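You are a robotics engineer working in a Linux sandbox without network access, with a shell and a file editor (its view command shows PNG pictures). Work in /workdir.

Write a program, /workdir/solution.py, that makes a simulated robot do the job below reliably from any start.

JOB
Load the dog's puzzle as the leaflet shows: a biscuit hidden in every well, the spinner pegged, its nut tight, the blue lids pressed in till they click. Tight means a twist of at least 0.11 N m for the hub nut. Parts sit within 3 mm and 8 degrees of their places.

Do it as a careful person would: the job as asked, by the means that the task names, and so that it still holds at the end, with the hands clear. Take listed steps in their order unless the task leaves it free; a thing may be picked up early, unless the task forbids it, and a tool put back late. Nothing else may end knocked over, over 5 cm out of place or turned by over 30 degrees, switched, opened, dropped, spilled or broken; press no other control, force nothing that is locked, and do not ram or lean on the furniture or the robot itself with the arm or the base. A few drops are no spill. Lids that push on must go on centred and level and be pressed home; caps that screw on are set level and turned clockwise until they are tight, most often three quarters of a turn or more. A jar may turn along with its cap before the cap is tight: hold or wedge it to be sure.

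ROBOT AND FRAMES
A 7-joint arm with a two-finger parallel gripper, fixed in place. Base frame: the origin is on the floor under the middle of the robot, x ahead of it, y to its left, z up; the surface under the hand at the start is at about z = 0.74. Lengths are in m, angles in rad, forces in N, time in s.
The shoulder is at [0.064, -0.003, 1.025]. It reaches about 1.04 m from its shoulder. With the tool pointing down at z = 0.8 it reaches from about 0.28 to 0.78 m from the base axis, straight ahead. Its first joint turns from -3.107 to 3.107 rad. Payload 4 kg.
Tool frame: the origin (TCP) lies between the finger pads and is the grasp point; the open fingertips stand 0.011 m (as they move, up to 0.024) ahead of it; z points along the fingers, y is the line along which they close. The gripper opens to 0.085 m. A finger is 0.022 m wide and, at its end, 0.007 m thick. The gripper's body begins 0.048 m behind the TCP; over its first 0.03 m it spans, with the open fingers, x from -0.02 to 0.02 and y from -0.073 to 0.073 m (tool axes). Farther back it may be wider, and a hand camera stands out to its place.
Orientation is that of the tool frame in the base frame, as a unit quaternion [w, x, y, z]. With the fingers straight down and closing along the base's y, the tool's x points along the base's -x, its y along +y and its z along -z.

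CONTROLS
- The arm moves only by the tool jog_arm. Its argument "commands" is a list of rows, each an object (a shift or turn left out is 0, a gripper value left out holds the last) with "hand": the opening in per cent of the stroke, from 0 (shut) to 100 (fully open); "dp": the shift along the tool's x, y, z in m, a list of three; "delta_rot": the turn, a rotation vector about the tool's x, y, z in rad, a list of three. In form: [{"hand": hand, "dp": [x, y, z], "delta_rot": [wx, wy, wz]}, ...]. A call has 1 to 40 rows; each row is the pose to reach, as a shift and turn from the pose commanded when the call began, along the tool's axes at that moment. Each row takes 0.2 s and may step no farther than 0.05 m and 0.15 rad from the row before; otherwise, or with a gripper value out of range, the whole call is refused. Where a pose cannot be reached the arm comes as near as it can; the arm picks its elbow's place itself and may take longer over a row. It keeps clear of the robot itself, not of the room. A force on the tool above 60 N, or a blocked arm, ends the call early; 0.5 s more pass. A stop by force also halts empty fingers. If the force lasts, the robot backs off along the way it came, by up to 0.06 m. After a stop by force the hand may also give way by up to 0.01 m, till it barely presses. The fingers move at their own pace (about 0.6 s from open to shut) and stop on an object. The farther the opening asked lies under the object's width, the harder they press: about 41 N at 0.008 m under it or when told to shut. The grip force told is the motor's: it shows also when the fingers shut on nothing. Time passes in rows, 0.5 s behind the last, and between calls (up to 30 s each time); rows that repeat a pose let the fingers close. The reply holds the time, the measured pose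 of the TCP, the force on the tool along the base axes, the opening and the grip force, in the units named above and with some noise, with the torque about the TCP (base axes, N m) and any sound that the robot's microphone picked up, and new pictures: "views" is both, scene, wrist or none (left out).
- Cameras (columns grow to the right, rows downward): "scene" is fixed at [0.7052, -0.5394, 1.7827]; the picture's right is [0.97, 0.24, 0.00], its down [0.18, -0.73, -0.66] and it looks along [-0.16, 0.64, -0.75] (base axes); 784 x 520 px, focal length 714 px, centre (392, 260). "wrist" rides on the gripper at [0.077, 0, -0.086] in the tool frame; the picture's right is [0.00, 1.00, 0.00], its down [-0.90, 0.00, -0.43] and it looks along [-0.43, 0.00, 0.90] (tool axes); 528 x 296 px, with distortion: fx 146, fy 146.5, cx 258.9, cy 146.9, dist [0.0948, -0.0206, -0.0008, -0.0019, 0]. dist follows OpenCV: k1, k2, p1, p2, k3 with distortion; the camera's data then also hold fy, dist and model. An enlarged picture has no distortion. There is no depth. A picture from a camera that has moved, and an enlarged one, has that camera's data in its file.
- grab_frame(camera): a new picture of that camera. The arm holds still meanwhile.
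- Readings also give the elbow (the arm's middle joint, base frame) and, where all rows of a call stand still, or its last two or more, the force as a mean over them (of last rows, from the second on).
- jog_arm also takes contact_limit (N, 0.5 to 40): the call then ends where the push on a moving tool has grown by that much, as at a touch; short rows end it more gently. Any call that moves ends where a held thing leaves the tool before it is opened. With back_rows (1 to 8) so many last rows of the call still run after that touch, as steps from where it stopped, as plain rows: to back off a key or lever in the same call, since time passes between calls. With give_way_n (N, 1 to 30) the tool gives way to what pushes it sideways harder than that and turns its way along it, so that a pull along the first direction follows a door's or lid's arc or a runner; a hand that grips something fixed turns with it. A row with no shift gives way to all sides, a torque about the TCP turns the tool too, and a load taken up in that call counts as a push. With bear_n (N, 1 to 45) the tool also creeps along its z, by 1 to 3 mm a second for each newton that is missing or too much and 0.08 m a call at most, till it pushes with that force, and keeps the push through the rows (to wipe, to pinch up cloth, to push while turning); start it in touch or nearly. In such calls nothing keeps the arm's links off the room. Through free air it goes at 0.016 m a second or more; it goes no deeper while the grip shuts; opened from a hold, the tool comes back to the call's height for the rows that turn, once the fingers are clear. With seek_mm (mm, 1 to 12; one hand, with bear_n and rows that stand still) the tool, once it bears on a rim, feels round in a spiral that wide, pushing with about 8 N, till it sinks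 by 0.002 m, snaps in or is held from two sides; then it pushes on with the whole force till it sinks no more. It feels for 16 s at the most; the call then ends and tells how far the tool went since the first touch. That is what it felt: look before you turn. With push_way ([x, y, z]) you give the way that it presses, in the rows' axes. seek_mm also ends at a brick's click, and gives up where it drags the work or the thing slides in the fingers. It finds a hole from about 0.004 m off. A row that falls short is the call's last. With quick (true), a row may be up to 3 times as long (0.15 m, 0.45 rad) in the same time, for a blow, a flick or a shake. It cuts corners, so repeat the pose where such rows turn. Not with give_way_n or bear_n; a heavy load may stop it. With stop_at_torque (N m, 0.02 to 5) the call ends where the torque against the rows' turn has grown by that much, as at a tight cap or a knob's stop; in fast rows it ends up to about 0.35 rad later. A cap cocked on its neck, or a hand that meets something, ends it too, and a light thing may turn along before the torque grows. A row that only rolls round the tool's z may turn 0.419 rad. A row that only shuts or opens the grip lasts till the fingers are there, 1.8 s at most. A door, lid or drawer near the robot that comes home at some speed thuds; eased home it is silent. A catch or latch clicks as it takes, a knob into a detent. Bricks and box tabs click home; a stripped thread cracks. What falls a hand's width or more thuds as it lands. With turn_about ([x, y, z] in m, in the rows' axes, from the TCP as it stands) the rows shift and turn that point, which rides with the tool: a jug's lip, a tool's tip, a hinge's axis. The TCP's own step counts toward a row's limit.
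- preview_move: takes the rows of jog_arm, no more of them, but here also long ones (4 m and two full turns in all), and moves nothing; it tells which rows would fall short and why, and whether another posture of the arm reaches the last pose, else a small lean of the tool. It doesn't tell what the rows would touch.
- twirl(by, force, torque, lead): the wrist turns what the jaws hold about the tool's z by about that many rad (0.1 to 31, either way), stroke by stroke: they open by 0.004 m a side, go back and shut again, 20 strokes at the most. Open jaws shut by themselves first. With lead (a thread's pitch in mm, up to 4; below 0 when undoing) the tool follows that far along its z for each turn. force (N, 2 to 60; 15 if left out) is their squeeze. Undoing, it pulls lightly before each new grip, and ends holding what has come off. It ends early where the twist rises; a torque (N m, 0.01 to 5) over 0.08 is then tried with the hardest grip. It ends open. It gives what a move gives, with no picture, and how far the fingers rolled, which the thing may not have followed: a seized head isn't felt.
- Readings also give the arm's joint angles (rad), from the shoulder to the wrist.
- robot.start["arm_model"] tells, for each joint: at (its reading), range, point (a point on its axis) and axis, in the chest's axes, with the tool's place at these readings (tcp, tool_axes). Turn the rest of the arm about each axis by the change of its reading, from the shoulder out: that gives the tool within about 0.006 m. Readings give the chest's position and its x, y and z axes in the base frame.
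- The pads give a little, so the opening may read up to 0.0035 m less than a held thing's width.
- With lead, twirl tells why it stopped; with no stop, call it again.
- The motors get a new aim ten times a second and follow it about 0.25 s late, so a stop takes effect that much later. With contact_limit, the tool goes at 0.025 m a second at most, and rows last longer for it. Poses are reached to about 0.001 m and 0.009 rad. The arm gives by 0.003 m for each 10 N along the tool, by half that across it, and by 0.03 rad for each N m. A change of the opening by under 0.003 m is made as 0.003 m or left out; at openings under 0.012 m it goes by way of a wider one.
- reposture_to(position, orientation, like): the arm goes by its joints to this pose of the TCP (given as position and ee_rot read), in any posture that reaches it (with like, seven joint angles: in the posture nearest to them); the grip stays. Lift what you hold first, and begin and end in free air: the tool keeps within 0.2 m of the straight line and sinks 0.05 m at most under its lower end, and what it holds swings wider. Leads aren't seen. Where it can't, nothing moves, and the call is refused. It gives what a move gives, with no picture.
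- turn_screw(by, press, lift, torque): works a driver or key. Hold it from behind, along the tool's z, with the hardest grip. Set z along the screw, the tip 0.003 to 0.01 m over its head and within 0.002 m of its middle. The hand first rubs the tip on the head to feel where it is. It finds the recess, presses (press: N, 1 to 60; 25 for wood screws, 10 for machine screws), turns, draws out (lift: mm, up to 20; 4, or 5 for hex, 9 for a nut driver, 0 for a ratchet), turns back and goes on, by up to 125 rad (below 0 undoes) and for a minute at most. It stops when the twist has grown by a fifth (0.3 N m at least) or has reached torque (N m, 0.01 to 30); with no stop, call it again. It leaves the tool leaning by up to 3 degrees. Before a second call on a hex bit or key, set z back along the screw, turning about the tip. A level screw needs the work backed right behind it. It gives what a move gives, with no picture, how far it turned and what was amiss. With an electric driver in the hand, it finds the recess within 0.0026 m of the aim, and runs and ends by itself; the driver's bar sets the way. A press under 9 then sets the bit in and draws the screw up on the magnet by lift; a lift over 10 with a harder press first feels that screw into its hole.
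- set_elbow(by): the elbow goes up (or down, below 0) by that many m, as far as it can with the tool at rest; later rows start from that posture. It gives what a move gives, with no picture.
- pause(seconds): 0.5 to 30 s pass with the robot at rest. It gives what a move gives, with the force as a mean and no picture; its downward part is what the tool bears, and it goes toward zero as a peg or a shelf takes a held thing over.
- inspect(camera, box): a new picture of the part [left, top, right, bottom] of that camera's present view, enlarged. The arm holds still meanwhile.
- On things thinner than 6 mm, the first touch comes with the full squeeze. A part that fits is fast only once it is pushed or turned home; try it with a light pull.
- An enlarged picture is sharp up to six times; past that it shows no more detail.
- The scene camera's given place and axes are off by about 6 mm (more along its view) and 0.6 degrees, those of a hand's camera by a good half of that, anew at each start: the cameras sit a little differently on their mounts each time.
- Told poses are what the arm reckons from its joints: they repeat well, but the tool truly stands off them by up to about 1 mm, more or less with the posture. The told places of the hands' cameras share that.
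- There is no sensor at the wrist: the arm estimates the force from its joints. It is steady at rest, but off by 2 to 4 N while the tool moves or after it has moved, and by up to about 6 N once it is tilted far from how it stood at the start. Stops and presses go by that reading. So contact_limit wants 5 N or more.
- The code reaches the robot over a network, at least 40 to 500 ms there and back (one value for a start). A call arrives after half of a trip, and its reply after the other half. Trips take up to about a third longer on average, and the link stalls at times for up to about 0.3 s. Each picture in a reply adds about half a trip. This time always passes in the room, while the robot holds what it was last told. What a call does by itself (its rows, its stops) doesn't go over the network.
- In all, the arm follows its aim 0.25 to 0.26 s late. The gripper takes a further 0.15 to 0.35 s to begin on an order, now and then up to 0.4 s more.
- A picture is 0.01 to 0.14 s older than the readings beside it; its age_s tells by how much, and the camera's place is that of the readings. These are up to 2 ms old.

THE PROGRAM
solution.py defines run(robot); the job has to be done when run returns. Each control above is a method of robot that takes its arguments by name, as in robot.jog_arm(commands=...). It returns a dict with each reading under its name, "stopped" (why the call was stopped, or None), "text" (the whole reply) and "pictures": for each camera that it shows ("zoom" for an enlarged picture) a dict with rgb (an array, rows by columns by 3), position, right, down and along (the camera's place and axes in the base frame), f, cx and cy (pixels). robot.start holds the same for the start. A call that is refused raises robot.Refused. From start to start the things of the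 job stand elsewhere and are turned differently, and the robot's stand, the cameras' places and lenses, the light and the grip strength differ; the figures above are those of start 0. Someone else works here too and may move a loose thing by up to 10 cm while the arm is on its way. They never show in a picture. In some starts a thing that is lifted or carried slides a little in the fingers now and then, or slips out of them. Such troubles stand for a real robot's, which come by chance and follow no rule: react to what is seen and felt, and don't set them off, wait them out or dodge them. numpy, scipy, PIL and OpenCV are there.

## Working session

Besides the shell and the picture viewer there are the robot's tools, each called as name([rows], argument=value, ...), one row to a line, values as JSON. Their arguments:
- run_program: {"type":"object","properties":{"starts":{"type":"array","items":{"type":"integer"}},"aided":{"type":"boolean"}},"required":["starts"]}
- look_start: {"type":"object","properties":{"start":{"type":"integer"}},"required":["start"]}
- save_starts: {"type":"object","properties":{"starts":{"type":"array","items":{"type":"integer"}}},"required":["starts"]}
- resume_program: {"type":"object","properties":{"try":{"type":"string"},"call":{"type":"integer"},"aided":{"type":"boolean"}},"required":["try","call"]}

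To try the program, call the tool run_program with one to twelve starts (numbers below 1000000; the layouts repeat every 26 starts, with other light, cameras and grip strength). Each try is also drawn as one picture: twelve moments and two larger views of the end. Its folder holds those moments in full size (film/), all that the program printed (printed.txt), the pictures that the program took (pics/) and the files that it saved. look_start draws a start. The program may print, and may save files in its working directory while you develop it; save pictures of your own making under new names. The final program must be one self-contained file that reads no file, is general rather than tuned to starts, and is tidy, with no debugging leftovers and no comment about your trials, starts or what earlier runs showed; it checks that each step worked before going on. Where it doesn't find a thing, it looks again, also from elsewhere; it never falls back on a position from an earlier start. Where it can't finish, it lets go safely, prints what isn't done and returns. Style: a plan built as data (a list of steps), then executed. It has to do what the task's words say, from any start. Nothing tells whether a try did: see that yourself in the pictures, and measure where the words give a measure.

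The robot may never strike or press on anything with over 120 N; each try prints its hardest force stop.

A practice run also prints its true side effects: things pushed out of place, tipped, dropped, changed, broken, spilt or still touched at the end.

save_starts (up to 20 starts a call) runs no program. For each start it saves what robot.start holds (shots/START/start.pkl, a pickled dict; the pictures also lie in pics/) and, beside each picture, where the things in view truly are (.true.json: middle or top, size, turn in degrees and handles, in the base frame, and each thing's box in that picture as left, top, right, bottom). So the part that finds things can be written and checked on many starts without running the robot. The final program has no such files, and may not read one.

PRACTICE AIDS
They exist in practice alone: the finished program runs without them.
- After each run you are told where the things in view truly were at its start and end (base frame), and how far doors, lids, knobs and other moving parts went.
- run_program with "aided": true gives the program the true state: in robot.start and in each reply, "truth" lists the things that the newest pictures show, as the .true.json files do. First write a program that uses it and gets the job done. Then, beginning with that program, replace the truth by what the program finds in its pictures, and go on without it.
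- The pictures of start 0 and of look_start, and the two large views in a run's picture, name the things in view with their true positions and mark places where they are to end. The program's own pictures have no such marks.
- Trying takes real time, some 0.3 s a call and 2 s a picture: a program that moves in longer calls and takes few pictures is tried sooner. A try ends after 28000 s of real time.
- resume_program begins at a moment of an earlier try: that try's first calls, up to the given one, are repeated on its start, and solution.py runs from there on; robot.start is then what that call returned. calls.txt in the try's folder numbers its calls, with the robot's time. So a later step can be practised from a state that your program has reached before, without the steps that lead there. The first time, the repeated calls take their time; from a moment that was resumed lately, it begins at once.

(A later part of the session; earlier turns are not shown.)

```bash
cd /workdir; ls -la . src dev; cat src/10_base.py src/20_shapes.py
```

```text
.:
total 72
drwxr-xr-x  9 agent agent  4096 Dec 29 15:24 .
drwxr-xr-x 22 root  root   4096 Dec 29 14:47 ..
drwxr-xr-x  2 agent agent  4096 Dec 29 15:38 dev
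drwxr-xr-x  2 agent agent  4096 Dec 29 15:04 pics
drwxr-xr-x 21 agent agent  4096 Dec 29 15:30 runs
drwxr-xr-x 28 agent agent  4096 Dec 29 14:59 shots
-rw-r--r--  1 agent agent 28350 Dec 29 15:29 solution.py
drwxr-xr-x  2 agent agent  4096 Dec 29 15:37 src
drwxr-xr-x  3 agent agent  4096 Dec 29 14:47 start0
-rw-r--r--  1 agent agent   899 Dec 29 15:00 tab.py
-rw-r--r--  1 agent agent  1103 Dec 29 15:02 tab2.py
drwxr-xr-x  2 agent agent  4096 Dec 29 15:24 tmp

dev:
total 30028
drwxr-xr-x 2 agent agent     4096 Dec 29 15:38 .
drwxr-xr-x 9 agent agent     4096 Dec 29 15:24 ..
-rw-r--r-- 1 agent agent     4354 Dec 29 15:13 ba.py
-rw-r--r-- 1 agent agent      301 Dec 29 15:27 build.py
-rw-r--r-- 1 agent agent     4675 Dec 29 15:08 explib.py
-rw-r--r-- 1 agent agent     1197 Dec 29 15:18 fing.py
-rw-r--r-- 1 agent agent     5683 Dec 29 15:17 geo.py
-rw-r--r-- 1 agent agent     1159 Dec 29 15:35 lib.py
-rw-r--r-- 1 agent agent      587 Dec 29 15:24 montage.py
-rw-r--r-- 1 agent agent     1131 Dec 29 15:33 oldlog.py
-rw-r--r-- 1 agent agent 25421249 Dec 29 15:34 parts.pkl
-rw-r--r-- 1 agent agent  5231584 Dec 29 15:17 spin.pkl
-rw-r--r-- 1 agent agent      549 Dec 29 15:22 t_board.py
-rw-r--r-- 1 agent agent      600 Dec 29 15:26 t_const.py
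-rw-r--r-- 1 agent agent     3267 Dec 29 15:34 t_dims.py
-rw-r--r-- 1 agent agent     1431 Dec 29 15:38 t_jar.py
-rw-r--r-- 1 agent agent     1348 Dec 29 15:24 t_layout.py
-rw-r--r-- 1 agent agent      775 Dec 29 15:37 t_map.py
-rw-r--r-- 1 agent agent     1651 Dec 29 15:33 t_parts.py
-rw-r--r-- 1 agent agent     1183 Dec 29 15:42 t_spot.py
-rw-r--r-- 1 agent agent     2544 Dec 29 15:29 x_survey.py

src:
total 56
drwxr-xr-x 2 agent agent  4096 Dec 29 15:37 .
drwxr-xr-x 9 agent agent  4096 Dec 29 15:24 ..
-rw-r--r-- 1 agent agent  1954 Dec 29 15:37 10_base.py
-rw-r--r-- 1 agent agent  6476 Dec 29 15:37 20_shapes.py
-rw-r--r-- 1 agent agent 12423 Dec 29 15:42 30_vision.py
-rw-r--r-- 1 agent agent  2689 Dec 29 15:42 35_find.py
-rw-r--r-- 1 agent agent  5050 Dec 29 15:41 36_room.py
-rw-r--r-- 1 agent agent  5512 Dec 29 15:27 40_arm.py
"""Loads the dog's puzzle as its leaflet shows.

The job is the list of steps that make_plan() builds. Every part is found in pictures, measured from close by with a
fit of its outline, gripped, measured again in the fingers, set into its seat by touch and checked there.
Lengths are in m and angles in rad; a pose is a 4 x 4 matrix.
"""
from dataclasses import dataclass
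from itertools import combinations

import cv2
import numpy as np
from numpy.linalg import inv, norm
from scipy import ndimage
from scipy.spatial.transform import Rotation

MM = 0.001
UP = np.array([0.0, 0.0, 1.0])


class Trouble(Exception):
    """A step did not work out."""


# ---------------------------------------------------------------------------------------------------------- poses

def pose(place=(0, 0, 0), turn=(0, 0, 0)):
    result = np.eye(4)
    result[:3, :3] = cv2.Rodrigues(np.array(turn, float))[0]
    result[:3, 3] = place
    return result


def spin(angle):
    return pose(turn=(0, 0, angle))


def pitch(angle):
    return pose(turn=(0, angle, 0))


def shifted(frame, by):
    return pose(by) @ frame


def apply(frame, points):
    return np.asarray(points) @ frame[:3, :3].T + frame[:3, 3]


def turn_of(frame):
    return Rotation.from_matrix(frame[:3, :3]).as_rotvec()


def yaw_of(frame):
    return np.arctan2(frame[1, 0] - frame[0, 1], frame[0, 0] + frame[1, 1])


def tilt_of(frame):
    return np.arccos(np.clip(frame[2, 2], -1, 1))


def apart(a, b):
    """The distance of two poses as seen from above."""
    return norm(a[:2, 3] - b[:2, 3])


def heading(angle):
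    return np.array([np.cos(angle), np.sin(angle), 0.0])


def wrap(angle, period=2 * np.pi):
    return (angle + period / 2) % period - period / 2


def tool_pose(place, yaw, lean=0.0):
    """Fingers down with the camera's side towards yaw, then leant about the line along which they close."""
    return pose(place, (0, 0, yaw)) @ pose(turn=(np.pi, 0, 0)) @ pitch(lean)


# --------------------------------------------------------------------------------------------------------- shapes

def lathe(*profile):
    """The corners of a convex turned piece, from (radius, height) pairs in mm."""
    angles = np.arange(48) * np.pi / 24
    return np.vstack([np.c_[r * np.cos(angles), r * np.sin(angles), np.full(48, z)] for r, z in profile]) * MM


def prism(sides, *profile):
    """The corners of a prism with blunt edges, from (flat's distance, corner's distance, height) in mm."""
    corners = []
    for flat, corner, z in profile:
        half = min(np.arccos(flat / corner), np.pi / sides)
        corners += [corner * heading(2 * np.pi * k / sides + side * half) + z * UP
                    for k in range(sides) for side in (-1, 1)]
    return np.array(corners) * MM


def block(x, y, z):
    return np.array([[a, b, c] for a in x for b in y for c in z])


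def circle(x, y, z, radius):
    """Points on a rim given in mm, each with the direction away from its middle."""
    outward = np.array([heading(a) for a in np.linspace(0, 2 * np.pi, int(16 + 1.5 * radius), endpoint=False)])
    return np.c_[(np.array([x, y, z]) + radius * outward) * MM, outward]


def rectangle(x, y, half_x, half_y, way):
    """Points on a rectangle given in mm, each with the direction out of it (way 1) or into it (way -1)."""
    rows = []
    for side in (-1, 1):
        rows += [[(x + t) * MM, (y + side * half_y) * MM, 0, 0, side * way, 0] for t in np.arange(3 - half_x, half_x - 2, 5)]
        rows += [[(x + side * half_x) * MM, (y + t) * MM, 0, side * way, 0, 0] for t in np.arange(3 - half_y, half_y - 2, 5)]
    return np.array(rows)


@dataclass(frozen=True, eq=False)
class Kind:
    """A kind of part. Its frame lies in the middle of its underside, z up."""
    name: str
    count: int
    solids: tuple           # convex pieces, the body first
    tint: tuple             # weights of log red, green and blue whose sum is higher on the part than round it
    radius: float
    height: float
    face: float             # the height of what shows most of it from above
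    width: float            # where it is gripped
    grip_floor: float       # the fingertips stay above this height
    sides: int = 0          # how many turns of it look alike; 0 for a round part
    rims: tuple = ()        # rims that show in its top


KNOB = (lathe((7.6, 11), (7.6, 17)), lathe((7.6, 17), (8.8, 24), (8.8, 29), (7, 31)))
BISCUIT = Kind('biscuit', 7, (lathe((10.3, 0), (11.9, 2), (11.9, 13), (10.3, 15)),),
               (0.4, 0.4, 0.2), 12 * MM, 15 * MM, 15 * MM, 24 * MM, 3.5 * MM, 0, (circle(0, 0, 15, 10.4),))
SPINNER = Kind('spinner', 1, (lathe((55.8, 0), (55.8, 9.2), (55, 10)), lathe((15, 10), (15, 25))),
               (-1, 1, 0), 56 * MM, 25 * MM, 10 * MM, 30 * MM, 12.5 * MM, 1,
               (circle(0, -38, 9.7, 7.3), circle(0, 35, 9.7, 13.1)))
PEG = Kind('peg', 1, (lathe((6, 0), (6.8, 1), (6.8, 26.5)), lathe((10.4, 26.3), (10.4, 42.3), (9.7, 43))),
           (1, -1, 0), 10.5 * MM, 43 * MM, 38 * MM, 21 * MM, 29 * MM)
NUT = Kind('nut', 1, (lathe((7.3, 0), (7.3, 5.3)), prism(6, (13.6, 14.8, 5.3), (13.6, 14.8, 15.5), (12.3, 13.3, 16.9))),
           (-1.5, 0, 0.7), 15 * MM, 17 * MM, 15 * MM, 27 * MM, 5 * MM, 6)
SLIDER = Kind('slider', 2, (prism(4, (19.8, 27.1, 0), (19.8, 27.1, 10.5), (19, 26.1, 11.3)),) + KNOB,
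              (0, 1, -1), 27 * MM, 31 * MM, 11 * MM, 17.6 * MM, 15 * MM, 4)
LID = Kind('blue lid', 3, (lathe((18.75, 0), (18.75, 10.6), (18, 11.4)),) + KNOB,
           (-1, 0, 1), 19 * MM, 31 * MM, 11 * MM, 17.6 * MM, 15 * MM)
KINDS = (SPINNER, SLIDER, LID, PEG, NUT, BISCUIT)

# The board's frame lies in the middle of its top, x along it towards the lids' end. Its layout is in mm.
BOARD_HALF = np.array([140, 78]) * MM
BOARD_THICKNESS = 33.7 * MM
STUD = (-72, 0)
PEG_HOLE = (-72, -38)
SPINNER_WELLS = ((-107, 0), (-37, 0))
TRACK_WELLS = ((25.5, 40), (104.5, 40))
LID_WELLS = ((18, -40), (65, -40), (112, -40))
STUD_SOLID = lathe((5, 0), (5, 25), (3, 35)) + np.array([*STUD, 0]) * MM
BOARD_EDGES = np.vstack(
    [rectangle(0, 0, 140.1, 78.1, -1), rectangle(65, 40, 59.9, 20.4, 1), circle(*PEG_HOLE, 0, 7.3)]
    + [circle(*well, 0, 14.3) for well in SPINNER_WELLS]
    + [circle(*well, -8, 14.3) for well in TRACK_WELLS + LID_WELLS]
    + [circle(*well, 0, 19.4) for well in LID_WELLS])


def board_solid(board):
    return apply(board, block((-BOARD_HALF[0], BOARD_HALF[0]), (-BOARD_HALF[1], BOARD_HALF[1]), (-BOARD_THICKNESS, 0)))


@dataclass(eq=False)
class Part:
    kind: Kind
    pose: np.ndarray

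    def solids(self):
        return [apply(self.pose, solid) for solid in self.kind.solids]

    def middle(self):
        return apply(self.pose, UP * self.kind.height / 2)


def fingertip(gap):
    """How far the fingertips stand ahead of the TCP at this opening."""
    return np.sqrt(0.0572 ** 2 - (gap / 2 - 0.0049) ** 2) - 0.0327


def hand_solids(gap):
    """The pieces of the hand that its own camera sees, in the tool's frame."""
    tip, inner = fingertip(gap), gap / 2
    pieces = [block((-0.022, 0.03), (-0.04, 0.04), (-0.06, -0.048))]
    for side in (-1, 1):
        pad = block((-0.0115, 0.0115), side * np.array([inner, inner + 0.008]), (tip - 0.04, tip))
        link = block((-0.014, 0.014), side * np.array([inner + 0.005, inner + 0.016]), (tip - 0.045, tip - 0.013))
        knuckle = np.vstack([block((-0.02, 0.02), side * np.array([inner, inner + 0.03]), [tip - 0.04]),
                             block((-0.02, 0.02), side * np.array([0.008, 0.075]), [-0.06])])
        pieces += [pad, link, knuckle]
    return pieces


def hand_balls(gap):
    """Balls (x, y, z, radius) that cover the hand and the wrist, in the tool's frame."""
    tip, inner = fingertip(gap), gap / 2
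    balls = [(0, 0, -0.068, 0.03), (0.085, 0, -0.1, 0.027), (0.055, 0, -0.115, 0.022), (-0.047, 0, -0.108, 0.025),
             (0, 0, -0.3095, 0.065)]
    balls += [(0, 0, -z, 0.048) for z in np.arange(0.115, 0.3, 0.03)]
    for side in (-1, 1):
        for x in (-0.007, 0, 0.007):
            balls += [(x, side * (inner + 0.0035), tip - back, 0.004) for back in (0.004, 0.011)]
            balls += [(x, side * (inner + 0.008), tip - back, 0.008) for back in (0.021, 0.032)]
        balls += [(0, side * (inner + 0.016), tip - 0.046, 0.018), (0, side * (0.036 + inner / 2), -0.045, 0.019),
                  (0, side * 0.054, -0.068, 0.021), (0.06, side * 0.028, -0.15, 0.025)]
    return np.array(balls)
```

```bash
cd /workdir; cat src/30_vision.py src/35_find.py
```

```text
# ----------------------------------------------------------------------------------------- pictures and edge fits

class Mount:
    """Where a camera sits in the frame that carries it."""

    def __init__(self, frame):
        self.frame = frame


def told_camera(picture):
    frame = pose(picture['position'])
    frame[:3, :3] = Rotation.from_matrix(np.c_[picture['right'], picture['down'], picture['along']]).as_matrix()
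    return frame


class View:
    """A picture without distortion. The hand's camera is carried by the tool, the scene camera by the base."""

    def __init__(self, picture, mount, carrier=np.eye(4), hidden_by=()):
        self.rgb = np.asarray(picture['rgb'])
        self.focal = float(picture['f'])
        self.centre = np.array([picture['cx'], picture['cy']], float)
        self.mount, self.carrier, self.hidden_by = mount, carrier, list(hidden_by)
        self.log = np.log(cv2.GaussianBlur(self.rgb.astype(np.float32), (0, 0), 0.8) + 25)

    def camera(self):
        return self.carrier @ self.mount.frame

    def project(self, points, camera=None):
        seen = apply(inv(self.camera() if camera is None else camera), points)
        return self.centre + self.focal * seen[..., :2] / np.maximum(seen[..., 2:], 0.005)

    def scale(self, point):
        """Pixels for a metre at this point."""
        return self.focal / max(apply(inv(self.camera()), point)[2], 0.02)

    def on_level(self, pixel, z):
        """The point at height z that this pixel shows."""
        camera = self.camera()
        ray = camera[:3, :3] @ np.r_[(np.asarray(pixel) - self.centre) / self.focal, 1]
        return camera[:3, 3] + ray * (z - camera[2, 3]) / ray[2]

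    def cover(self, solids, margin=0):
        """The mask of what these convex pieces cover."""
        mask = np.zeros(self.rgb.shape[:2], np.uint8)
        for solid in solids:
            hull = cv2.convexHull(np.clip(self.project(solid), -4000, 4000).round().astype(np.int32))
            cv2.fillConvexPoly(mask, hull, 1)
        return cv2.dilate(mask, np.ones((2 * margin + 1,) * 2, np.uint8))

    def channel(self, tint):
        return self.log @ np.array(tint, np.float32)


def sample(image, pixels, outside=np.nan):
    return ndimage.map_coordinates(image, [pixels[..., 1], pixels[..., 0]], order=1, cval=outside, output=float)


def rim_samples(view, frame, rims):
    """Rim points (in frame), their pixels, and the picture's direction across the rim."""
    points, outward = rims[:, :3], rims[:, 3:]
    pixels = view.project(apply(frame, points))
    along = view.project(apply(frame, points + 1e-4 * np.cross(UP, outward))) - pixels
    across = np.c_[along[:, 1], -along[:, 0]] / (norm(along, axis=1)[:, None] + 1e-12)
    away = view.project(apply(frame, points + 1e-4 * outward)) - pixels
    return points, pixels, across * np.sign((across * away).sum(1))[:, None]


def outline_samples(view, frame, solids):
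    """The like for the outline of convex pieces, with the directions pointing into them."""
    corners = [view.project(apply(frame, solid)).astype(np.float32) for solid in solids]
    hulls = [cv2.convexHull(c, returnPoints=False).ravel() for c in corners]
    found = []
    for solid, corner, first in zip(solids, corners, hulls):
        second = np.roll(first, -1)
        step = corner[second] - corner[first]
        length = norm(step, axis=1) + 1e-6
        run = np.r_[0, np.cumsum(length)]
        at = np.linspace(0, run[-1], int(np.clip(run[-1] / 4, 40, 160)), endpoint=False)
        edge = np.searchsorted(run, at, 'right') - 1
        share = ((at - run[edge]) / length[edge])[:, None]
        points = solid[first[edge]] * (1 - share) + solid[second[edge]] * share
        pixels = view.project(apply(frame, points))
        free = np.ones(len(at), bool)
        for other, hull in zip(corners, hulls):
            if other is not corner:
                free &= [cv2.pointPolygonTest(other[hull], (float(u), float(v)), True) < -1 for u, v in pixels]
        found.append((points[free], pixels[free], (np.c_[-step[edge, 1], step[edge, 0]] / length[edge, None])[free]))
    return [np.concatenate(column) for column in zip(*found)]


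@dataclass
class Edges:
    """Model points matched to the edges of one picture."""
    view: View
    points: np.ndarray
    across: np.ndarray
    found_at: np.ndarray
    visible: int

    def misses(self, frame, camera=None):
        return (self.view.project(apply(frame, self.points), camera) * self.across).sum(1) - self.found_at


def match_edges(view, image, samples, hidden, reach, least, signed=True):
    """Looks across each sample, reach pixels either way, for the steepest rise of the image."""
    points, pixels, across = samples
    offsets = np.arange(-2 * np.ceil(reach), 2 * np.ceil(reach) + 1) / 2
    line = pixels[:, None] + offsets[None, :, None] * across[:, None]
    visible = sample(hidden, pixels, 1) == 0
    left, right = (sample(image, line + side * across[:, None, ::-1] * (1, -1)) for side in (-1, 1))
    slope = np.gradient(left + right, axis=1)
    slope = np.nan_to_num(slope if signed else abs(slope)) * (sample(hidden, line, 1) == 0)
    peaks = slope > least + 0.75 * abs(left - right)
    peaks[:, 1:-1] &= (slope[:, 1:-1] >= slope[:, :-2]) & (slope[:, 1:-1] > slope[:, 2:])
    peaks[:, [0, -1]] = False
    best = np.argmax(peaks * slope * (1 - 0.5 * (offsets / offsets[-1]) ** 2), axis=1).clip(1, len(offsets) - 2)
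    before, peak, after = (slope[np.arange(len(best)), best + k] for k in (-1, 0, 1))
    offset = offsets[best] + 0.25 * np.clip((before - after) / (before - 2 * peak + after - 1e-9), -1, 1)
    good = visible & peaks.any(axis=1)
    return Edges(view, points[good], across[good], ((pixels * across).sum(1) + offset)[good], int(visible.sum()))


def board_matcher(view, covered_by=()):
    """A function that matches the board's rims in this picture, for a pose and a reach in m."""
    image = view.channel((0, 0.7, 0.3))

    def match(frame, reach):
        hidden = view.cover(view.hidden_by + list(covered_by) + [apply(frame, STUD_SOLID)], 3)
        return match_edges(view, image, rim_samples(view, frame, BOARD_EDGES), hidden,
                           max(2.5, reach * view.scale(frame[:3, 3])), 0.015)
    return match


def part_matcher(view, kind, covered_by=()):
    """The like for a part's outline and the near side of its rims. A biscuit may be lighter or darker than the table."""
    image = view.channel(kind.tint)
    hidden = view.cover(view.hidden_by + list(covered_by), 3)

    def match(frame, reach):
        samples = [outline_samples(view, frame, kind.solids)]
        eye = apply(inv(frame), view.camera()[:3, 3])
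        if kind.rims and eye[2] > kind.height:
            rims = np.vstack(kind.rims)
            found = rim_samples(view, frame, rims[rims[:, 3:] @ eye > 0])
            free = sample(view.cover([apply(frame, solid) for solid in kind.solids[1:]], 2), found[1], 1) == 0
            samples.append([column[free] for column in found])
        return match_edges(view, image, [np.concatenate(column) for column in zip(*samples)], hidden,
                           max(2.5, reach * view.scale(frame[:3, 3])), 0.01, signed=kind is not BISCUIT)
    return match


def solve(misses, start, spreads, tolerance):
    """Robust Gauss-Newton steps; spreads tell how far each unknown may be expected to lie from zero."""
    x = start.copy()
    for _ in range(4):
        miss = misses(x)
        slopes = np.stack([(misses(x + step) - miss) / 1e-6 for step in 1e-6 * np.eye(len(x))], axis=1)
        weights = 0.5 / (1 + (miss / tolerance) ** 2)
        x -= np.linalg.solve(slopes.T @ (weights[:, None] * slopes) + np.diag(spreads ** -2.0),
                             slopes.T @ (weights * miss) + x / spreads ** 2)
    return x


def fit_pose(matchers, guess, spreads, reaches, axes=None, mount_spreads=()):
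    """Fits a pose to edges. Returns it and, for each picture, the share of the visible edges that lie on the model.

    The spreads are those of a shift and a turn along axes (a pose; the guess if left out). With mount_spreads the
    camera's mount is fitted too, and updated.
    """
    axes = guess if axes is None else axes
    rest = inv(axes) @ guess
    spreads = np.r_[spreads, mount_spreads]
    x, frame, edges = np.zeros(len(spreads)), guess, []

    def misses(trial):
        moved = axes @ pose(trial[:3], trial[3:6]) @ rest
        change = pose(trial[6:9] - x[6:9], trial[9:] - x[9:]) if len(mount_spreads) else np.eye(4)
        return np.concatenate([e.misses(moved, e.view.camera() @ change) for e in edges])

    for reach in reaches:
        edges = [match(frame, reach) for match in matchers]
        better = solve(misses, x, spreads, max(0.6, 0.25 * reach * edges[0].view.scale(frame[:3, 3])))
        if len(mount_spreads):
            mount = edges[0].view.mount
            mount.frame = mount.frame @ pose(better[6:9] - x[6:9], better[9:] - x[9:])
        x = better
        frame = axes @ pose(x[:3], x[3:6]) @ rest
    shares = [(abs(e.misses(frame)) < max(1.0, 0.35 * MM * e.view.scale(frame[:3, 3]))).sum() / max(e.visible, 30)
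              for e in edges]
    return frame, np.array(shares)


class Grid:
    """A square piece of a level plane, as seen from above: rows run along y, columns along x."""

    def __init__(self, middle, half, cell):
        self.corner, self.cell = np.asarray(middle[:2]) - half, cell
        self.size = int(round(2 * half / cell)) + 1
        self.xy = self.corner + cell * np.stack(np.meshgrid(*[np.arange(self.size)] * 2), axis=-1)

    def cells(self, points):
        return (np.asarray(points)[..., :2] - self.corner) / self.cell

    def warp(self, view, image, z, outside=0):
        """The image of a view as it would lie on the plane at height z."""
        camera = inv(view.camera())
        onto = np.c_[camera[:3, 0] * self.cell, camera[:3, 1] * self.cell, apply(camera, np.r_[self.corner, z])]
        lens = np.array([[view.focal, 0, view.centre[0]], [0, view.focal, view.centre[1]], [0, 0, 1]])
        top = cv2.warpPerspective(image, lens @ onto, (self.size,) * 2, flags=cv2.INTER_LINEAR | cv2.WARP_INVERSE_MAP,
                                  borderMode=cv2.BORDER_REPLICATE if outside is None else cv2.BORDER_CONSTANT,
                                  borderValue=outside or 0)
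        if outside is not None:
            steps = np.arange(self.size)
            top[onto[2, 0] * steps + onto[2, 1] * steps[:, None] + onto[2, 2] <= 0] = outside
        return top

    def seen(self, view, z, covered_by=()):
        free = 1 - view.cover(view.hidden_by + list(covered_by), 3)
        return self.warp(view, free.astype(np.float32), z) > 0.99


def board_pattern(cell, yaw):
    """The board from above, light with dark wells on a darker ground."""
    half = int(0.17 / cell)
    grid = Grid((0, 0), half * cell, cell)
    xy = grid.xy @ spin(yaw)[:2, :2]
    beyond = (abs(xy) - BOARD_HALF).max(axis=-1)
    pattern = np.where(beyond < 0, 1.0, 0.0)
    for spot, radius in [(w, 14) for w in SPINNER_WELLS + TRACK_WELLS] + [(w, 17) for w in LID_WELLS] + [(PEG_HOLE, 7)]:
        pattern[norm(xy - np.array(spot) * MM, axis=-1) < radius * MM] = 0
    region = beyond < 0.012
    pattern = (pattern - ndimage.gaussian_filter(pattern, 0.012 / cell)) * region
    pattern[region] -= pattern[region].mean()
    return pattern.astype(np.float32)


def search_board(view, z, middle, half, covered_by=()):
    """The pose at which the board fits this picture best, and the share of its edges that do."""
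    grid = Grid(middle, half, 4 * MM)
    top = grid.warp(view, view.channel((0, 0.7, 0.3)), z, None)
    detail = np.tanh((top - cv2.GaussianBlur(top, (0, 0), 3)) / 0.12) * grid.seen(view, z, covered_by)
    guesses = []
    for yaw in np.arange(0, 2 * np.pi, np.pi / 45):
        score = cv2.filter2D(detail.astype(np.float32), -1, board_pattern(grid.cell, yaw), borderType=cv2.BORDER_CONSTANT)
        _, best, _, (column, row) = cv2.minMaxLoc(score)
        guesses.append((best, pose([*grid.xy[row, column], z], (0, 0, yaw))))
    guesses.sort(key=lambda guess: -guess[0])
    fits = [fit_pose([board_matcher(view, covered_by)], guess, (0.02, 0.02, 0.01, 0.01, 0.01, 0.1),
                     np.array([8, 5, 3, 2, 1]) * MM) for _, guess in guesses[:5]]
    frame, shares = max(fits, key=lambda fit: fit[1][0])
    return frame, shares[0]


def spot_parts(kind, views, grid, table, covered_by=()):
    """Spots that stand out all round as such a part would, the clearest first, as (contrast, x, y)."""
    total, count = np.zeros((2, grid.size, grid.size))
    level = table + kind.face
    ring = (kind.radius + 4 * MM) / grid.cell * np.array([heading(a)[1::-1] for a in np.arange(12) * np.pi / 6])
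    disc = cv2.getStructuringElement(cv2.MORPH_ELLIPSE, (2 * int(0.9 * kind.radius / grid.cell) + 1,) * 2)
    for view in views:
        top = grid.warp(view, view.channel(kind.tint), level, None)
        seen = ndimage.minimum_filter(grid.seen(view, level, covered_by), int(min(1.5 * kind.radius, 0.03) / grid.cell))
        around = np.sort([np.roll(top, tuple(step), (0, 1)) for step in ring.round().astype(int)], axis=0)
        total += seen * (cv2.filter2D(top, -1, disc / disc.sum()) - around[-6:-2].mean(axis=0))
        count += seen
    score = total / np.maximum(count + 0.5, 1)
    peaks = (score == ndimage.maximum_filter(score, int(2.5 * kind.radius / grid.cell))) & (score > 0.02)
    return sorted(zip(score[peaks], *grid.xy[peaks].T), reverse=True)


def resting(kind, xy, level, yaw=0.0, tilt=0.0, towards=0.0):
    """The pose of a part that rests on a level with its middle over xy, tipped towards a direction."""
    frame = pose(turn=tilt * heading(towards + np.pi / 2)) @ spin(yaw)
    middle = apply(frame, UP * kind.height / 2)
    lowest = apply(frame, np.vstack(kind.solids))[:, 2].min()
    return shifted(frame, (xy[0] - middle[0], xy[1] - middle[1], level - lowest))


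def showing(views, part):
    """Those of the views that show this part free of the hand and the picture's border."""
    corners = block(*[(-0.7, 0.7)] * 2, [0]) * part.kind.radius + part.middle()
    return [view for view in views if sample(view.cover(view.hidden_by), view.project(corners), 1).max() == 0]


def refit(kind, matchers, guess, slack=3 * MM, sink=1 * MM, tip=0.002):
    """Fits a part that may lie off the guess by about slack sideways, sink in height and tip in its tilt."""
    axes = guess @ pose(UP * kind.height / 2)
    turn = 0.3 if kind.sides else 1e-4
    frame, shares = fit_pose(matchers, guess, (slack, slack, sink, tip, tip, max(turn, tip * np.sin(tilt_of(guess)))),
                             np.r_[np.geomspace(1.3 * slack, 1 * MM, 4), 0.8 * MM], pose(axes[:3, 3]))
    return frame, shares.mean()


def fit_upright(kind, matchers, xy, level):
    yaws = np.arange(0, 2 * np.pi / kind.sides, 0.4) if kind.sides else [0]
    sink = 4 * MM if kind is BISCUIT else 1 * MM
    return max((refit(kind, matchers, resting(kind, xy, level, yaw), 5 * MM, sink) for yaw in yaws), key=lambda fit: fit[1])
```

```bash
cd /workdir; cat src/36_room.py src/40_arm.py; cat dev/lib.py dev/build.py dev/x_survey.py dev/t_spot.py
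```

```text
# ------------------------------------------------------------------------------------------------------ obstacles

REDNESS, LIGHTNESS = (1, -1, 0), (0.4, 0.4, 0.2)


def outside(*beyond):
    """The distance from a body, given how far a point lies beyond each of its bounds; below zero inside."""
    return norm(np.clip(beyond, 0, None), axis=0) + np.max(beyond, axis=0).clip(None, 0)


@dataclass
class Slab:
    """A wall, or a card that leans back. Its frame stands in the middle of its foot, with x pointing out of it."""
    foot: np.ndarray
    half_length: float
    slope: float

    def distances(self, points):
        x, y, z = apply(inv(self.foot), points).T
        ahead, beside = x * np.sin(self.slope) + z * np.cos(self.slope), abs(y) - self.half_length
        return outside(ahead, beside)

    def solid(self):
        back, top = -0.3 * np.cos(self.slope), 0.3 * np.sin(self.slope)
        return apply(self.foot, [(x, y, z) for x, z in ((0, 0), (back, top)) for y in (-self.half_length, self.half_length)])


def slope_of(views, foot, half_length):
    """The slope at which the pictures agree on what is printed behind a foot line; upright where they never do."""
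    along, up = np.meshgrid(np.arange(-half_length, half_length, 3 * MM), np.arange(0.02, 0.17, 3 * MM))
    lights = [np.where(view.cover(view.hidden_by, 3), np.nan, view.channel(LIGHTNESS)) for view in views]
    best = (0.45, np.pi / 2)
    for slope in np.radians(np.arange(40, 85, 1.5)):
        points = apply(foot, np.stack([-up * np.cos(slope), along, up * np.sin(slope)], axis=-1))
        faces = [sample(light, view.project(points)) for view, light in zip(views, lights)]
        faces = [face - ndimage.gaussian_filter(face, 3, truncate=2) for face in faces]
        pairs = np.hstack([np.array([a.ravel(), b.ravel()]) for a, b in combinations(faces, 2)])
        pairs = pairs[:, np.isfinite(pairs).all(axis=0)]
        if pairs.shape[1] > 500 and pairs.std() > 0.04:
            best = max(best, (np.corrcoef(pairs)[0, 1], slope))
    return best[1]


def find_slabs(views, board):
    """Walls and cards, from the long straight lines at which the table gives way to something pale in all pictures."""
    table = board[2, 3] - BOARD_THICKNESS
    grid = Grid(board[:3, 3], 0.66, 3 * MM)
    tops = [[np.where(grid.seen(view, table, [board_solid(board)]), grid.warp(view, view.channel(tint), table), np.nan)
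             .astype(np.float32) for tint in (REDNESS, LIGHTNESS)] for view in views]
    middle = (grid.size - 1) / 2
    lines = []
    for degrees in np.arange(0, 360):
        turn = cv2.getRotationMatrix2D((middle, middle), float(degrees), 1)
        steps = []
        for top in tops:
            red, light = (cv2.warpAffine(image, turn, image.shape, flags=cv2.INTER_NEAREST, borderValue=np.nan) for image in top)
            steps.append(np.minimum(np.roll(red, -2, 1) - np.roll(red, 2, 1), np.roll(light, 5, 1) - np.roll(light, -5, 1) + 0.05))
        step = np.nan_to_num(np.fmin.reduce(steps)).clip(0, 0.2)[:, :int(middle)]
        step[:, :6] = 0
        column = step.sum(axis=0).argmax()
        rows = ndimage.binary_closing(ndimage.binary_opening(step[:, column] > 0.07, np.ones(4)), np.ones(25))
        runs, count = ndimage.label(rows)
        if count:
            run = np.flatnonzero(runs == np.bincount(runs)[1:].argmax() + 1)
            offset = (np.array([column, run.mean(), middle]) - middle) * grid.cell
            foot = pose([*board[:2, 3], table], (0, 0, np.radians(degrees))) @ pose(offset)
            lines.append((step[run, column].sum(), foot, len(run) * grid.cell / 2))
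    slabs = []
    for _, foot, half_length in sorted(lines, key=lambda found: -found[0]):
        if half_length > 0.13 and all(slab.distances(foot[None, :3, 3])[0] > 0.03 for slab in slabs):
            slope = slope_of(views, foot, half_length)
            slabs.append(Slab(foot, half_length + (0.015 if slope < np.pi / 2 else 0.2), slope))
    return slabs


def find_jars(views, board):
    """Open jars as (x, y, radius, top), from their pale rims, which line up in the pictures at the right height."""
    table = board[2, 3] - BOARD_THICKNESS
    grid = Grid(board[:3, 3], 0.66, 3 * MM)
    distance = np.hypot(*np.mgrid[-15:16, -15:16]) * grid.cell
    on, off = (np.exp(-((abs(distance - 0.024) - away) / 0.003) ** 2) for away in (0, 0.009))
    ring = on / on.sum() - off / off.sum()
    levels = table + np.arange(0.08, 0.15, 0.004)
    scores = []
    for level in levels:
        ridges = [cv2.morphologyEx(grid.warp(view, view.channel((-0.3, 0, 1)), level, None), cv2.MORPH_TOPHAT, np.ones((5, 5)))
                  .clip(0, 0.15) * grid.seen(view, level) for view in views]
        scores.append(np.sort([cv2.filter2D(ridge, -1, ring) for ridge in ridges], axis=0)[-2])
    best, level = np.max(scores, axis=0), levels[np.argmax(scores, axis=0)]
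    peaks = (best == ndimage.maximum_filter(best, 31)) & (best > 0.05)
    return [(x, y, 0.036, top + 0.005) for (x, y), top in zip(grid.xy[peaks], level[peaks])]


# ------------------------------------------------------------------------------------------------------------ arm

SHOULDER = np.array([0.06, 0.0, 1.025])
UPPER_ARM, FOREARM, HAND_LENGTH = 0.4208, 0.3143, 0.3095
STROKE = 0.085
JOINT_LOWS = np.array([-3.0, -2.1, -3.0, 0.3, -3.0, 0.2, -2.85])
JOINT_HIGHS = np.array([3.0, 2.1, 3.0, 2.45, 3.0, 1.98, 2.85])
CAMERA_MOUNT = pose((0.0768, 0, -0.0863)) @ pitch(-0.4448) @ spin(np.pi / 2)


def azimuth(place):
    return np.arctan2(place[1] - SHOULDER[1], place[0] - SHOULDER[0])


def radius_of(place):
    return norm(place[:2] - SHOULDER[:2])


def posture(tool):
    """The joint angles for this pose of the tool, with the elbow up; None if it is out of reach."""
    wrist = tool[:3, 3] - HAND_LENGTH * tool[:3, 2] - SHOULDER
    bend = (wrist @ wrist - UPPER_ARM ** 2 - FOREARM ** 2) / (2 * UPPER_ARM * FOREARM)
    if abs(bend) >= 1:
        return None
    base, elbow = np.arctan2(wrist[1], wrist[0]), np.arccos(bend)
    lift = np.arctan2(norm(wrist[:2]), wrist[2]) - np.arctan2(FOREARM * np.sin(elbow), UPPER_ARM + FOREARM * bend)
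    hand = (spin(base) @ pitch(lift + elbow)).T @ tool
    joints = np.array([base, lift, 0, elbow, -np.arctan2(hand[1, 2], hand[0, 2]), np.arccos(np.clip(hand[2, 2], -1, 1)),
                       np.arctan2(hand[2, 1], hand[2, 0])])
    return joints if (joints > JOINT_LOWS).all() and (joints < JOINT_HIGHS).all() else None


def tool_at(joints):
    frame = pose(SHOULDER, (0, 0, joints[0]))
    for (bend, twist), length in zip(joints[1:].reshape(3, 2), (UPPER_ARM, FOREARM, HAND_LENGTH)):
        frame = frame @ pitch(bend) @ pose(length * UP, -twist * UP)
    return frame @ spin(np.pi)


def line(start, end, step, turn_step=0.12):
    """Poses on the straight way from start to end, without the start."""
    way = inv(start) @ end
    turn = turn_of(way)
    count = int(np.ceil(max(norm(way[:3, 3]) / step, norm(turn) / turn_step, 1)))
    return [start @ pose(way[:3, 3] * share, turn * share) for share in np.arange(1, count + 1) / count]


class Arm:
    """The robot's controls in terms of poses. It keeps the pose last commanded (aim) and the one read (tool)."""

    def __init__(self, robot):
        self.robot = robot
        self.lens = robot.start['pictures']['wrist']
        self.mount = Mount(CAMERA_MOUNT)
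        self.note(robot.start)
        self.aim = self.tool

    def note(self, reply):
        w, x, y, z = reply['ee_rot']
        self.tool = pose(reply['position'], Rotation.from_quat([x, y, z, w]).as_rotvec())
        self.joints = np.array(reply['joint angles'])
        self.gap = reply['finger_gap']
        self.force = np.array(reply['force'])
        self.stopped = reply['stopped']
        self.text = reply['text']

    def jog(self, poses, gap=None, **options):
        """Runs through these poses; returns whether it got to the end."""
        for first in range(0, len(poses), 40):
            steps = [inv(self.aim) @ p for p in poses[first:first + 40]]
            rows = [{'dp': step[:3, 3].tolist(), 'delta_rot': turn_of(step).tolist()} for step in steps]
            if gap is not None:
                rows = [{**row, 'hand': float(np.clip(100 * gap / STROKE, 0, 100))} for row in rows]
            self.note(self.robot.jog_arm(commands=rows, **options))
            self.aim = self.tool if self.stopped else self.aim @ steps[-1]
            if self.stopped:
                return False
        return True

    def move(self, target, step=0.02, gap=None, **options):
        return self.jog(line(self.aim, target, step) + [target] * 2, gap, **options)

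    def open_to(self, gap):
        self.jog([self.aim] * 3, gap)

    def swing(self, target, like=None):
        """Goes to a pose by the joints."""
        x, y, z, w = Rotation.from_matrix(target[:3, :3]).as_quat()
        like = posture(target) if like is None else like
        self.note(self.robot.reposture_to(position=target[:3, 3].tolist(), orientation=[w, x, y, z], like=like.tolist()))
        self.aim = self.tool if self.stopped else target
        return not self.stopped

    def rest(self, seconds=0.5):
        self.note(self.robot.pause(seconds=seconds))

    def look(self, points=None, most_zoom=5.0):
        """An enlarged picture of the hand's camera that takes in these points, or all that it sees."""
        size = np.array(self.lens['rgb'].shape[1::-1], float)
        middle, zoom = size / 2, 1.0
        if points is not None:
            seen = apply(inv(self.tool @ self.mount.frame), points)
            rays = np.c_[np.clip(seen[:, :2] / np.maximum(seen[:, 2:], 0.01), -1.6, 1.6), np.ones(len(seen))]
            lens = np.array([[self.lens['f'], 0, self.lens['cx']], [0, self.lens['fy'], self.lens['cy']], [0, 0, 1]])
            pixels = cv2.projectPoints(rays, np.zeros(3), np.zeros(3), lens, np.asarray(self.lens['dist']))[0][:, 0]
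            low, high = pixels.min(axis=0).clip(0, size), pixels.max(axis=0).clip(0, size)
            middle, zoom = (low + high) / 2, np.clip((size / (high - low + 1)).min(), 1, most_zoom)
        half = size / zoom / 2
        middle = middle.clip(half, size - half)
        box = np.r_[middle - half, middle + half].round().astype(int).tolist()
        picture = self.robot.inspect(camera='wrist', box=box)['pictures']['zoom']
        carrier = told_camera(picture) @ inv(CAMERA_MOUNT)
        carrier[:3, 3] = self.tool[:3, 3]
        return View(picture, self.mount, carrier, [apply(carrier, solid) for solid in hand_solids(self.gap)])


import pickle,json,time,glob,sys,os
exec(''.join(open(p).read() for p in sorted(glob.glob('/workdir/src/*.py'))))
sys.path.insert(0,'/workdir/dev')
from montage import montage
np.set_printoptions(precision=4,suppress=True,linewidth=220)
SURVEYS={int(p.split('start')[-1]):p for p in sorted(glob.glob('/workdir/runs/009_*')+glob.glob('/workdir/runs/010_*'))}
def unpack(l,mount):
    return View(dict(rgb=cv2.imdecode(l['jpg'],1),f=l['f'],cx=l['c'][0],cy=l['c'][1]),mount,l['carrier'],[apply(l['carrier'],s) for s in hand_solids(l['gap'])])
def survey(i):
    d=pickle.load(open(SURVEYS[i]+'/log.pkl','rb')); m=Mount(d['mount'])
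    V={}
    for l in d['log']: V.setdefault(l['tag'],[]).append(unpack(l,m))
    return d['board'],V
def truth(i): return json.load(open(f'/workdir/shots/{i}/pics/000_scene.true.json'))['things']
def bgr(v): return np.ascontiguousarray(v.rgb[...,::-1])
NAMES={'dog biscuit':BISCUIT,'spinner lid':SPINNER,'lock peg':PEG,'square slider':SLIDER,'hub nut':NUT,'pop lid':LID}
def true_parts(i):
    out=[]
    for line_ in open(SURVEYS[i]+'/printed.txt'): pass
    return [(NAMES[t['name']],t) for t in truth(i) if t['name'] in NAMES]
import sys,glob
def build(parts,extra=()):
    s=''.join(open(p).read() for p in parts)
    for e in extra: s=s.rstrip('\n')+'\n\n\n'+open(e).read()
    open('/workdir/solution.py','w').write(s.rstrip('\n')+'\n')
if __name__=='__main__':
    build(sorted(glob.glob('/workdir/src/*.py')),sys.argv[1:])
import pickle,time
np.set_printoptions(precision=4,suppress=True,linewidth=200)
def pack(v,tag,arm):
    return dict(tag=tag,jpg=cv2.imencode('.png',v.rgb)[1],f=v.focal,c=v.centre,carrier=v.carrier,gap=arm.gap)
def run(robot):
    log=[]
    arm=Arm(robot)
    p=robot.start['pictures']['scene']
    board,share=search_board(View(p,Mount(told_camera(p))),0.773,(0.3,0),0.85)
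    middle=board[:3,3]; az=azimuth(middle); out=heading(az)
    along=board[:3,0]*np.sign(np.cross(out,board[:3,0])[2])
    spot=SHOULDER+out*min(radius_of(middle)-0.12,0.5); spot[2]=1.07
    home=shifted(arm.aim,spot-arm.aim[:3,3])
    raised=shifted(arm.aim,UP*max(0,1.07-arm.aim[2,3]))
    print(arm.jog(line(arm.aim,raised,0.03)+line(raised,home,0.04)+[home]),arm.joints,arm.tool[:3,3]-spot)
    roll=np.clip(arm.joints[6],-2.5,2.5)
    home=tool_pose(spot,az+roll); goal=posture(home); q0=arm.joints
    arm.swing(home); print('swing',arm.joints,goal,arm.stopped)
    for side in (0,1,-1):
        place=spot+along*side*0.13
        t=tool_pose(place,azimuth(place),0.45)
        arm.swing(t); arm.rest()
        print(side,arm.joints-posture(t),(arm.tool-t)[:3,3]*1000,(tool_at(arm.joints)-arm.tool)[:3,3]*1000,turn_of(inv(tool_at(arm.joints))@arm.tool))
        log.append(pack(arm.look(),'wide',arm))
        cam=arm.tool@CAMERA_MOUNT
        for u in (-1,1):
            for v in (-1,1):
                rays=np.array([[-0.04*u,-0.03*v-0.15,1],[1.08*u,0.6*v-0.15,1]])
                log.append(pack(arm.look(apply(cam,rays)),'tile',arm))
    corners=apply(board,block((-0.155,0.155),(-0.09,0.09),[0]))
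    base=SHOULDER+out*min(radius_of(middle)-0.07,0.62)
    for roll,h,lean in ((-2.6,0.16,0),(-1.4,0.11,0),(0,0.13,0),(0,0.12,0.35),(1.4,0.11,0),(2.6,0.16,0)):
        t=tool_pose([base[0],base[1],0.773+h],az+roll,lean)
        arm.swing(t); arm.rest()
        log.append(pack(arm.look(corners),'cal',arm))
    views=[View(dict(rgb=cv2.imdecode(l['jpg'],1),f=l['f'],cx=l['c'][0],cy=l['c'][1]),arm.mount,l['carrier'],[apply(l['carrier'],s) for s in hand_solids(l['gap'])]) for l in log if l['tag']=='cal']
    board,share=search_board(views[2],0.773,middle,0.25)
    board,shares=fit_pose([board_matcher(v) for v in views],board,(0.02,0.02,0.003,0.003,0.003,0.1),np.array([10,7,5,3,2,1,1])*MM,mount_spreads=(0.005,)*3+(0.01,)*3)
    print('board',board[:3,3],turn_of(board),shares,(inv(CAMERA_MOUNT)@arm.mount.frame)[:3,3])
    zs=[]
    pickle.dump(dict(log=log,board=board,mount=arm.mount.frame,touch=zs),open('log.pkl','wb'))
    print('\n'*300+' '*2500)
exec(open('lib.py').read())
R={k:([],[],[]) for k in KINDS}
for i in SURVEYS:
    b,V=survey(i); table=b[2,3]-BOARD_THICKNESS
    S=find_slabs(V['wide'],b); J=find_jars(V['wide'],b)
    grid=Grid(b[:3,3],0.56,0.002)
    cover=[board_solid(b)]+[s.solid() for s in S]+[lathe((r/MM,table/MM),(r/MM,top/MM))+[x,y,0] for x,y,r,top in J]
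    for k in KINDS:
        C=spot_parts(k,V['tile'],grid,table,cover)[:(60 if k is BISCUIT else 10)]
        T=np.array([t['centre'][:2] for kk,t in true_parts(i) if kk is k]); left=set(range(len(T)))
        for rank,(c,x,y) in enumerate(C):
            vs=showing(V['tile'],Part(k,resting(k,(x,y),table)))
            if not vs: continue
            f,sh=fit_upright(k,[part_matcher(v,k,cover) for v in vs],(x,y),table)
            d=norm(T-f[:2,3],axis=1)
            if d.min()<0.012: left.discard(d.argmin())
            R[k][0 if d.min()<0.012 else 1].append((round(float(sh),2),round(float(c),2),len(vs),i,rank))
        for j in left: R[k][2].append((i,len(showing(V['tile'],Part(k,resting(k,T[j],table))))))
for k,(g,b,m) in R.items(): print(k.name,'\n  good',sorted(g)[:8],max(x[4] for x in g),'\n  bad',sorted(b)[::-1][:8],'\n  missed',m)
```

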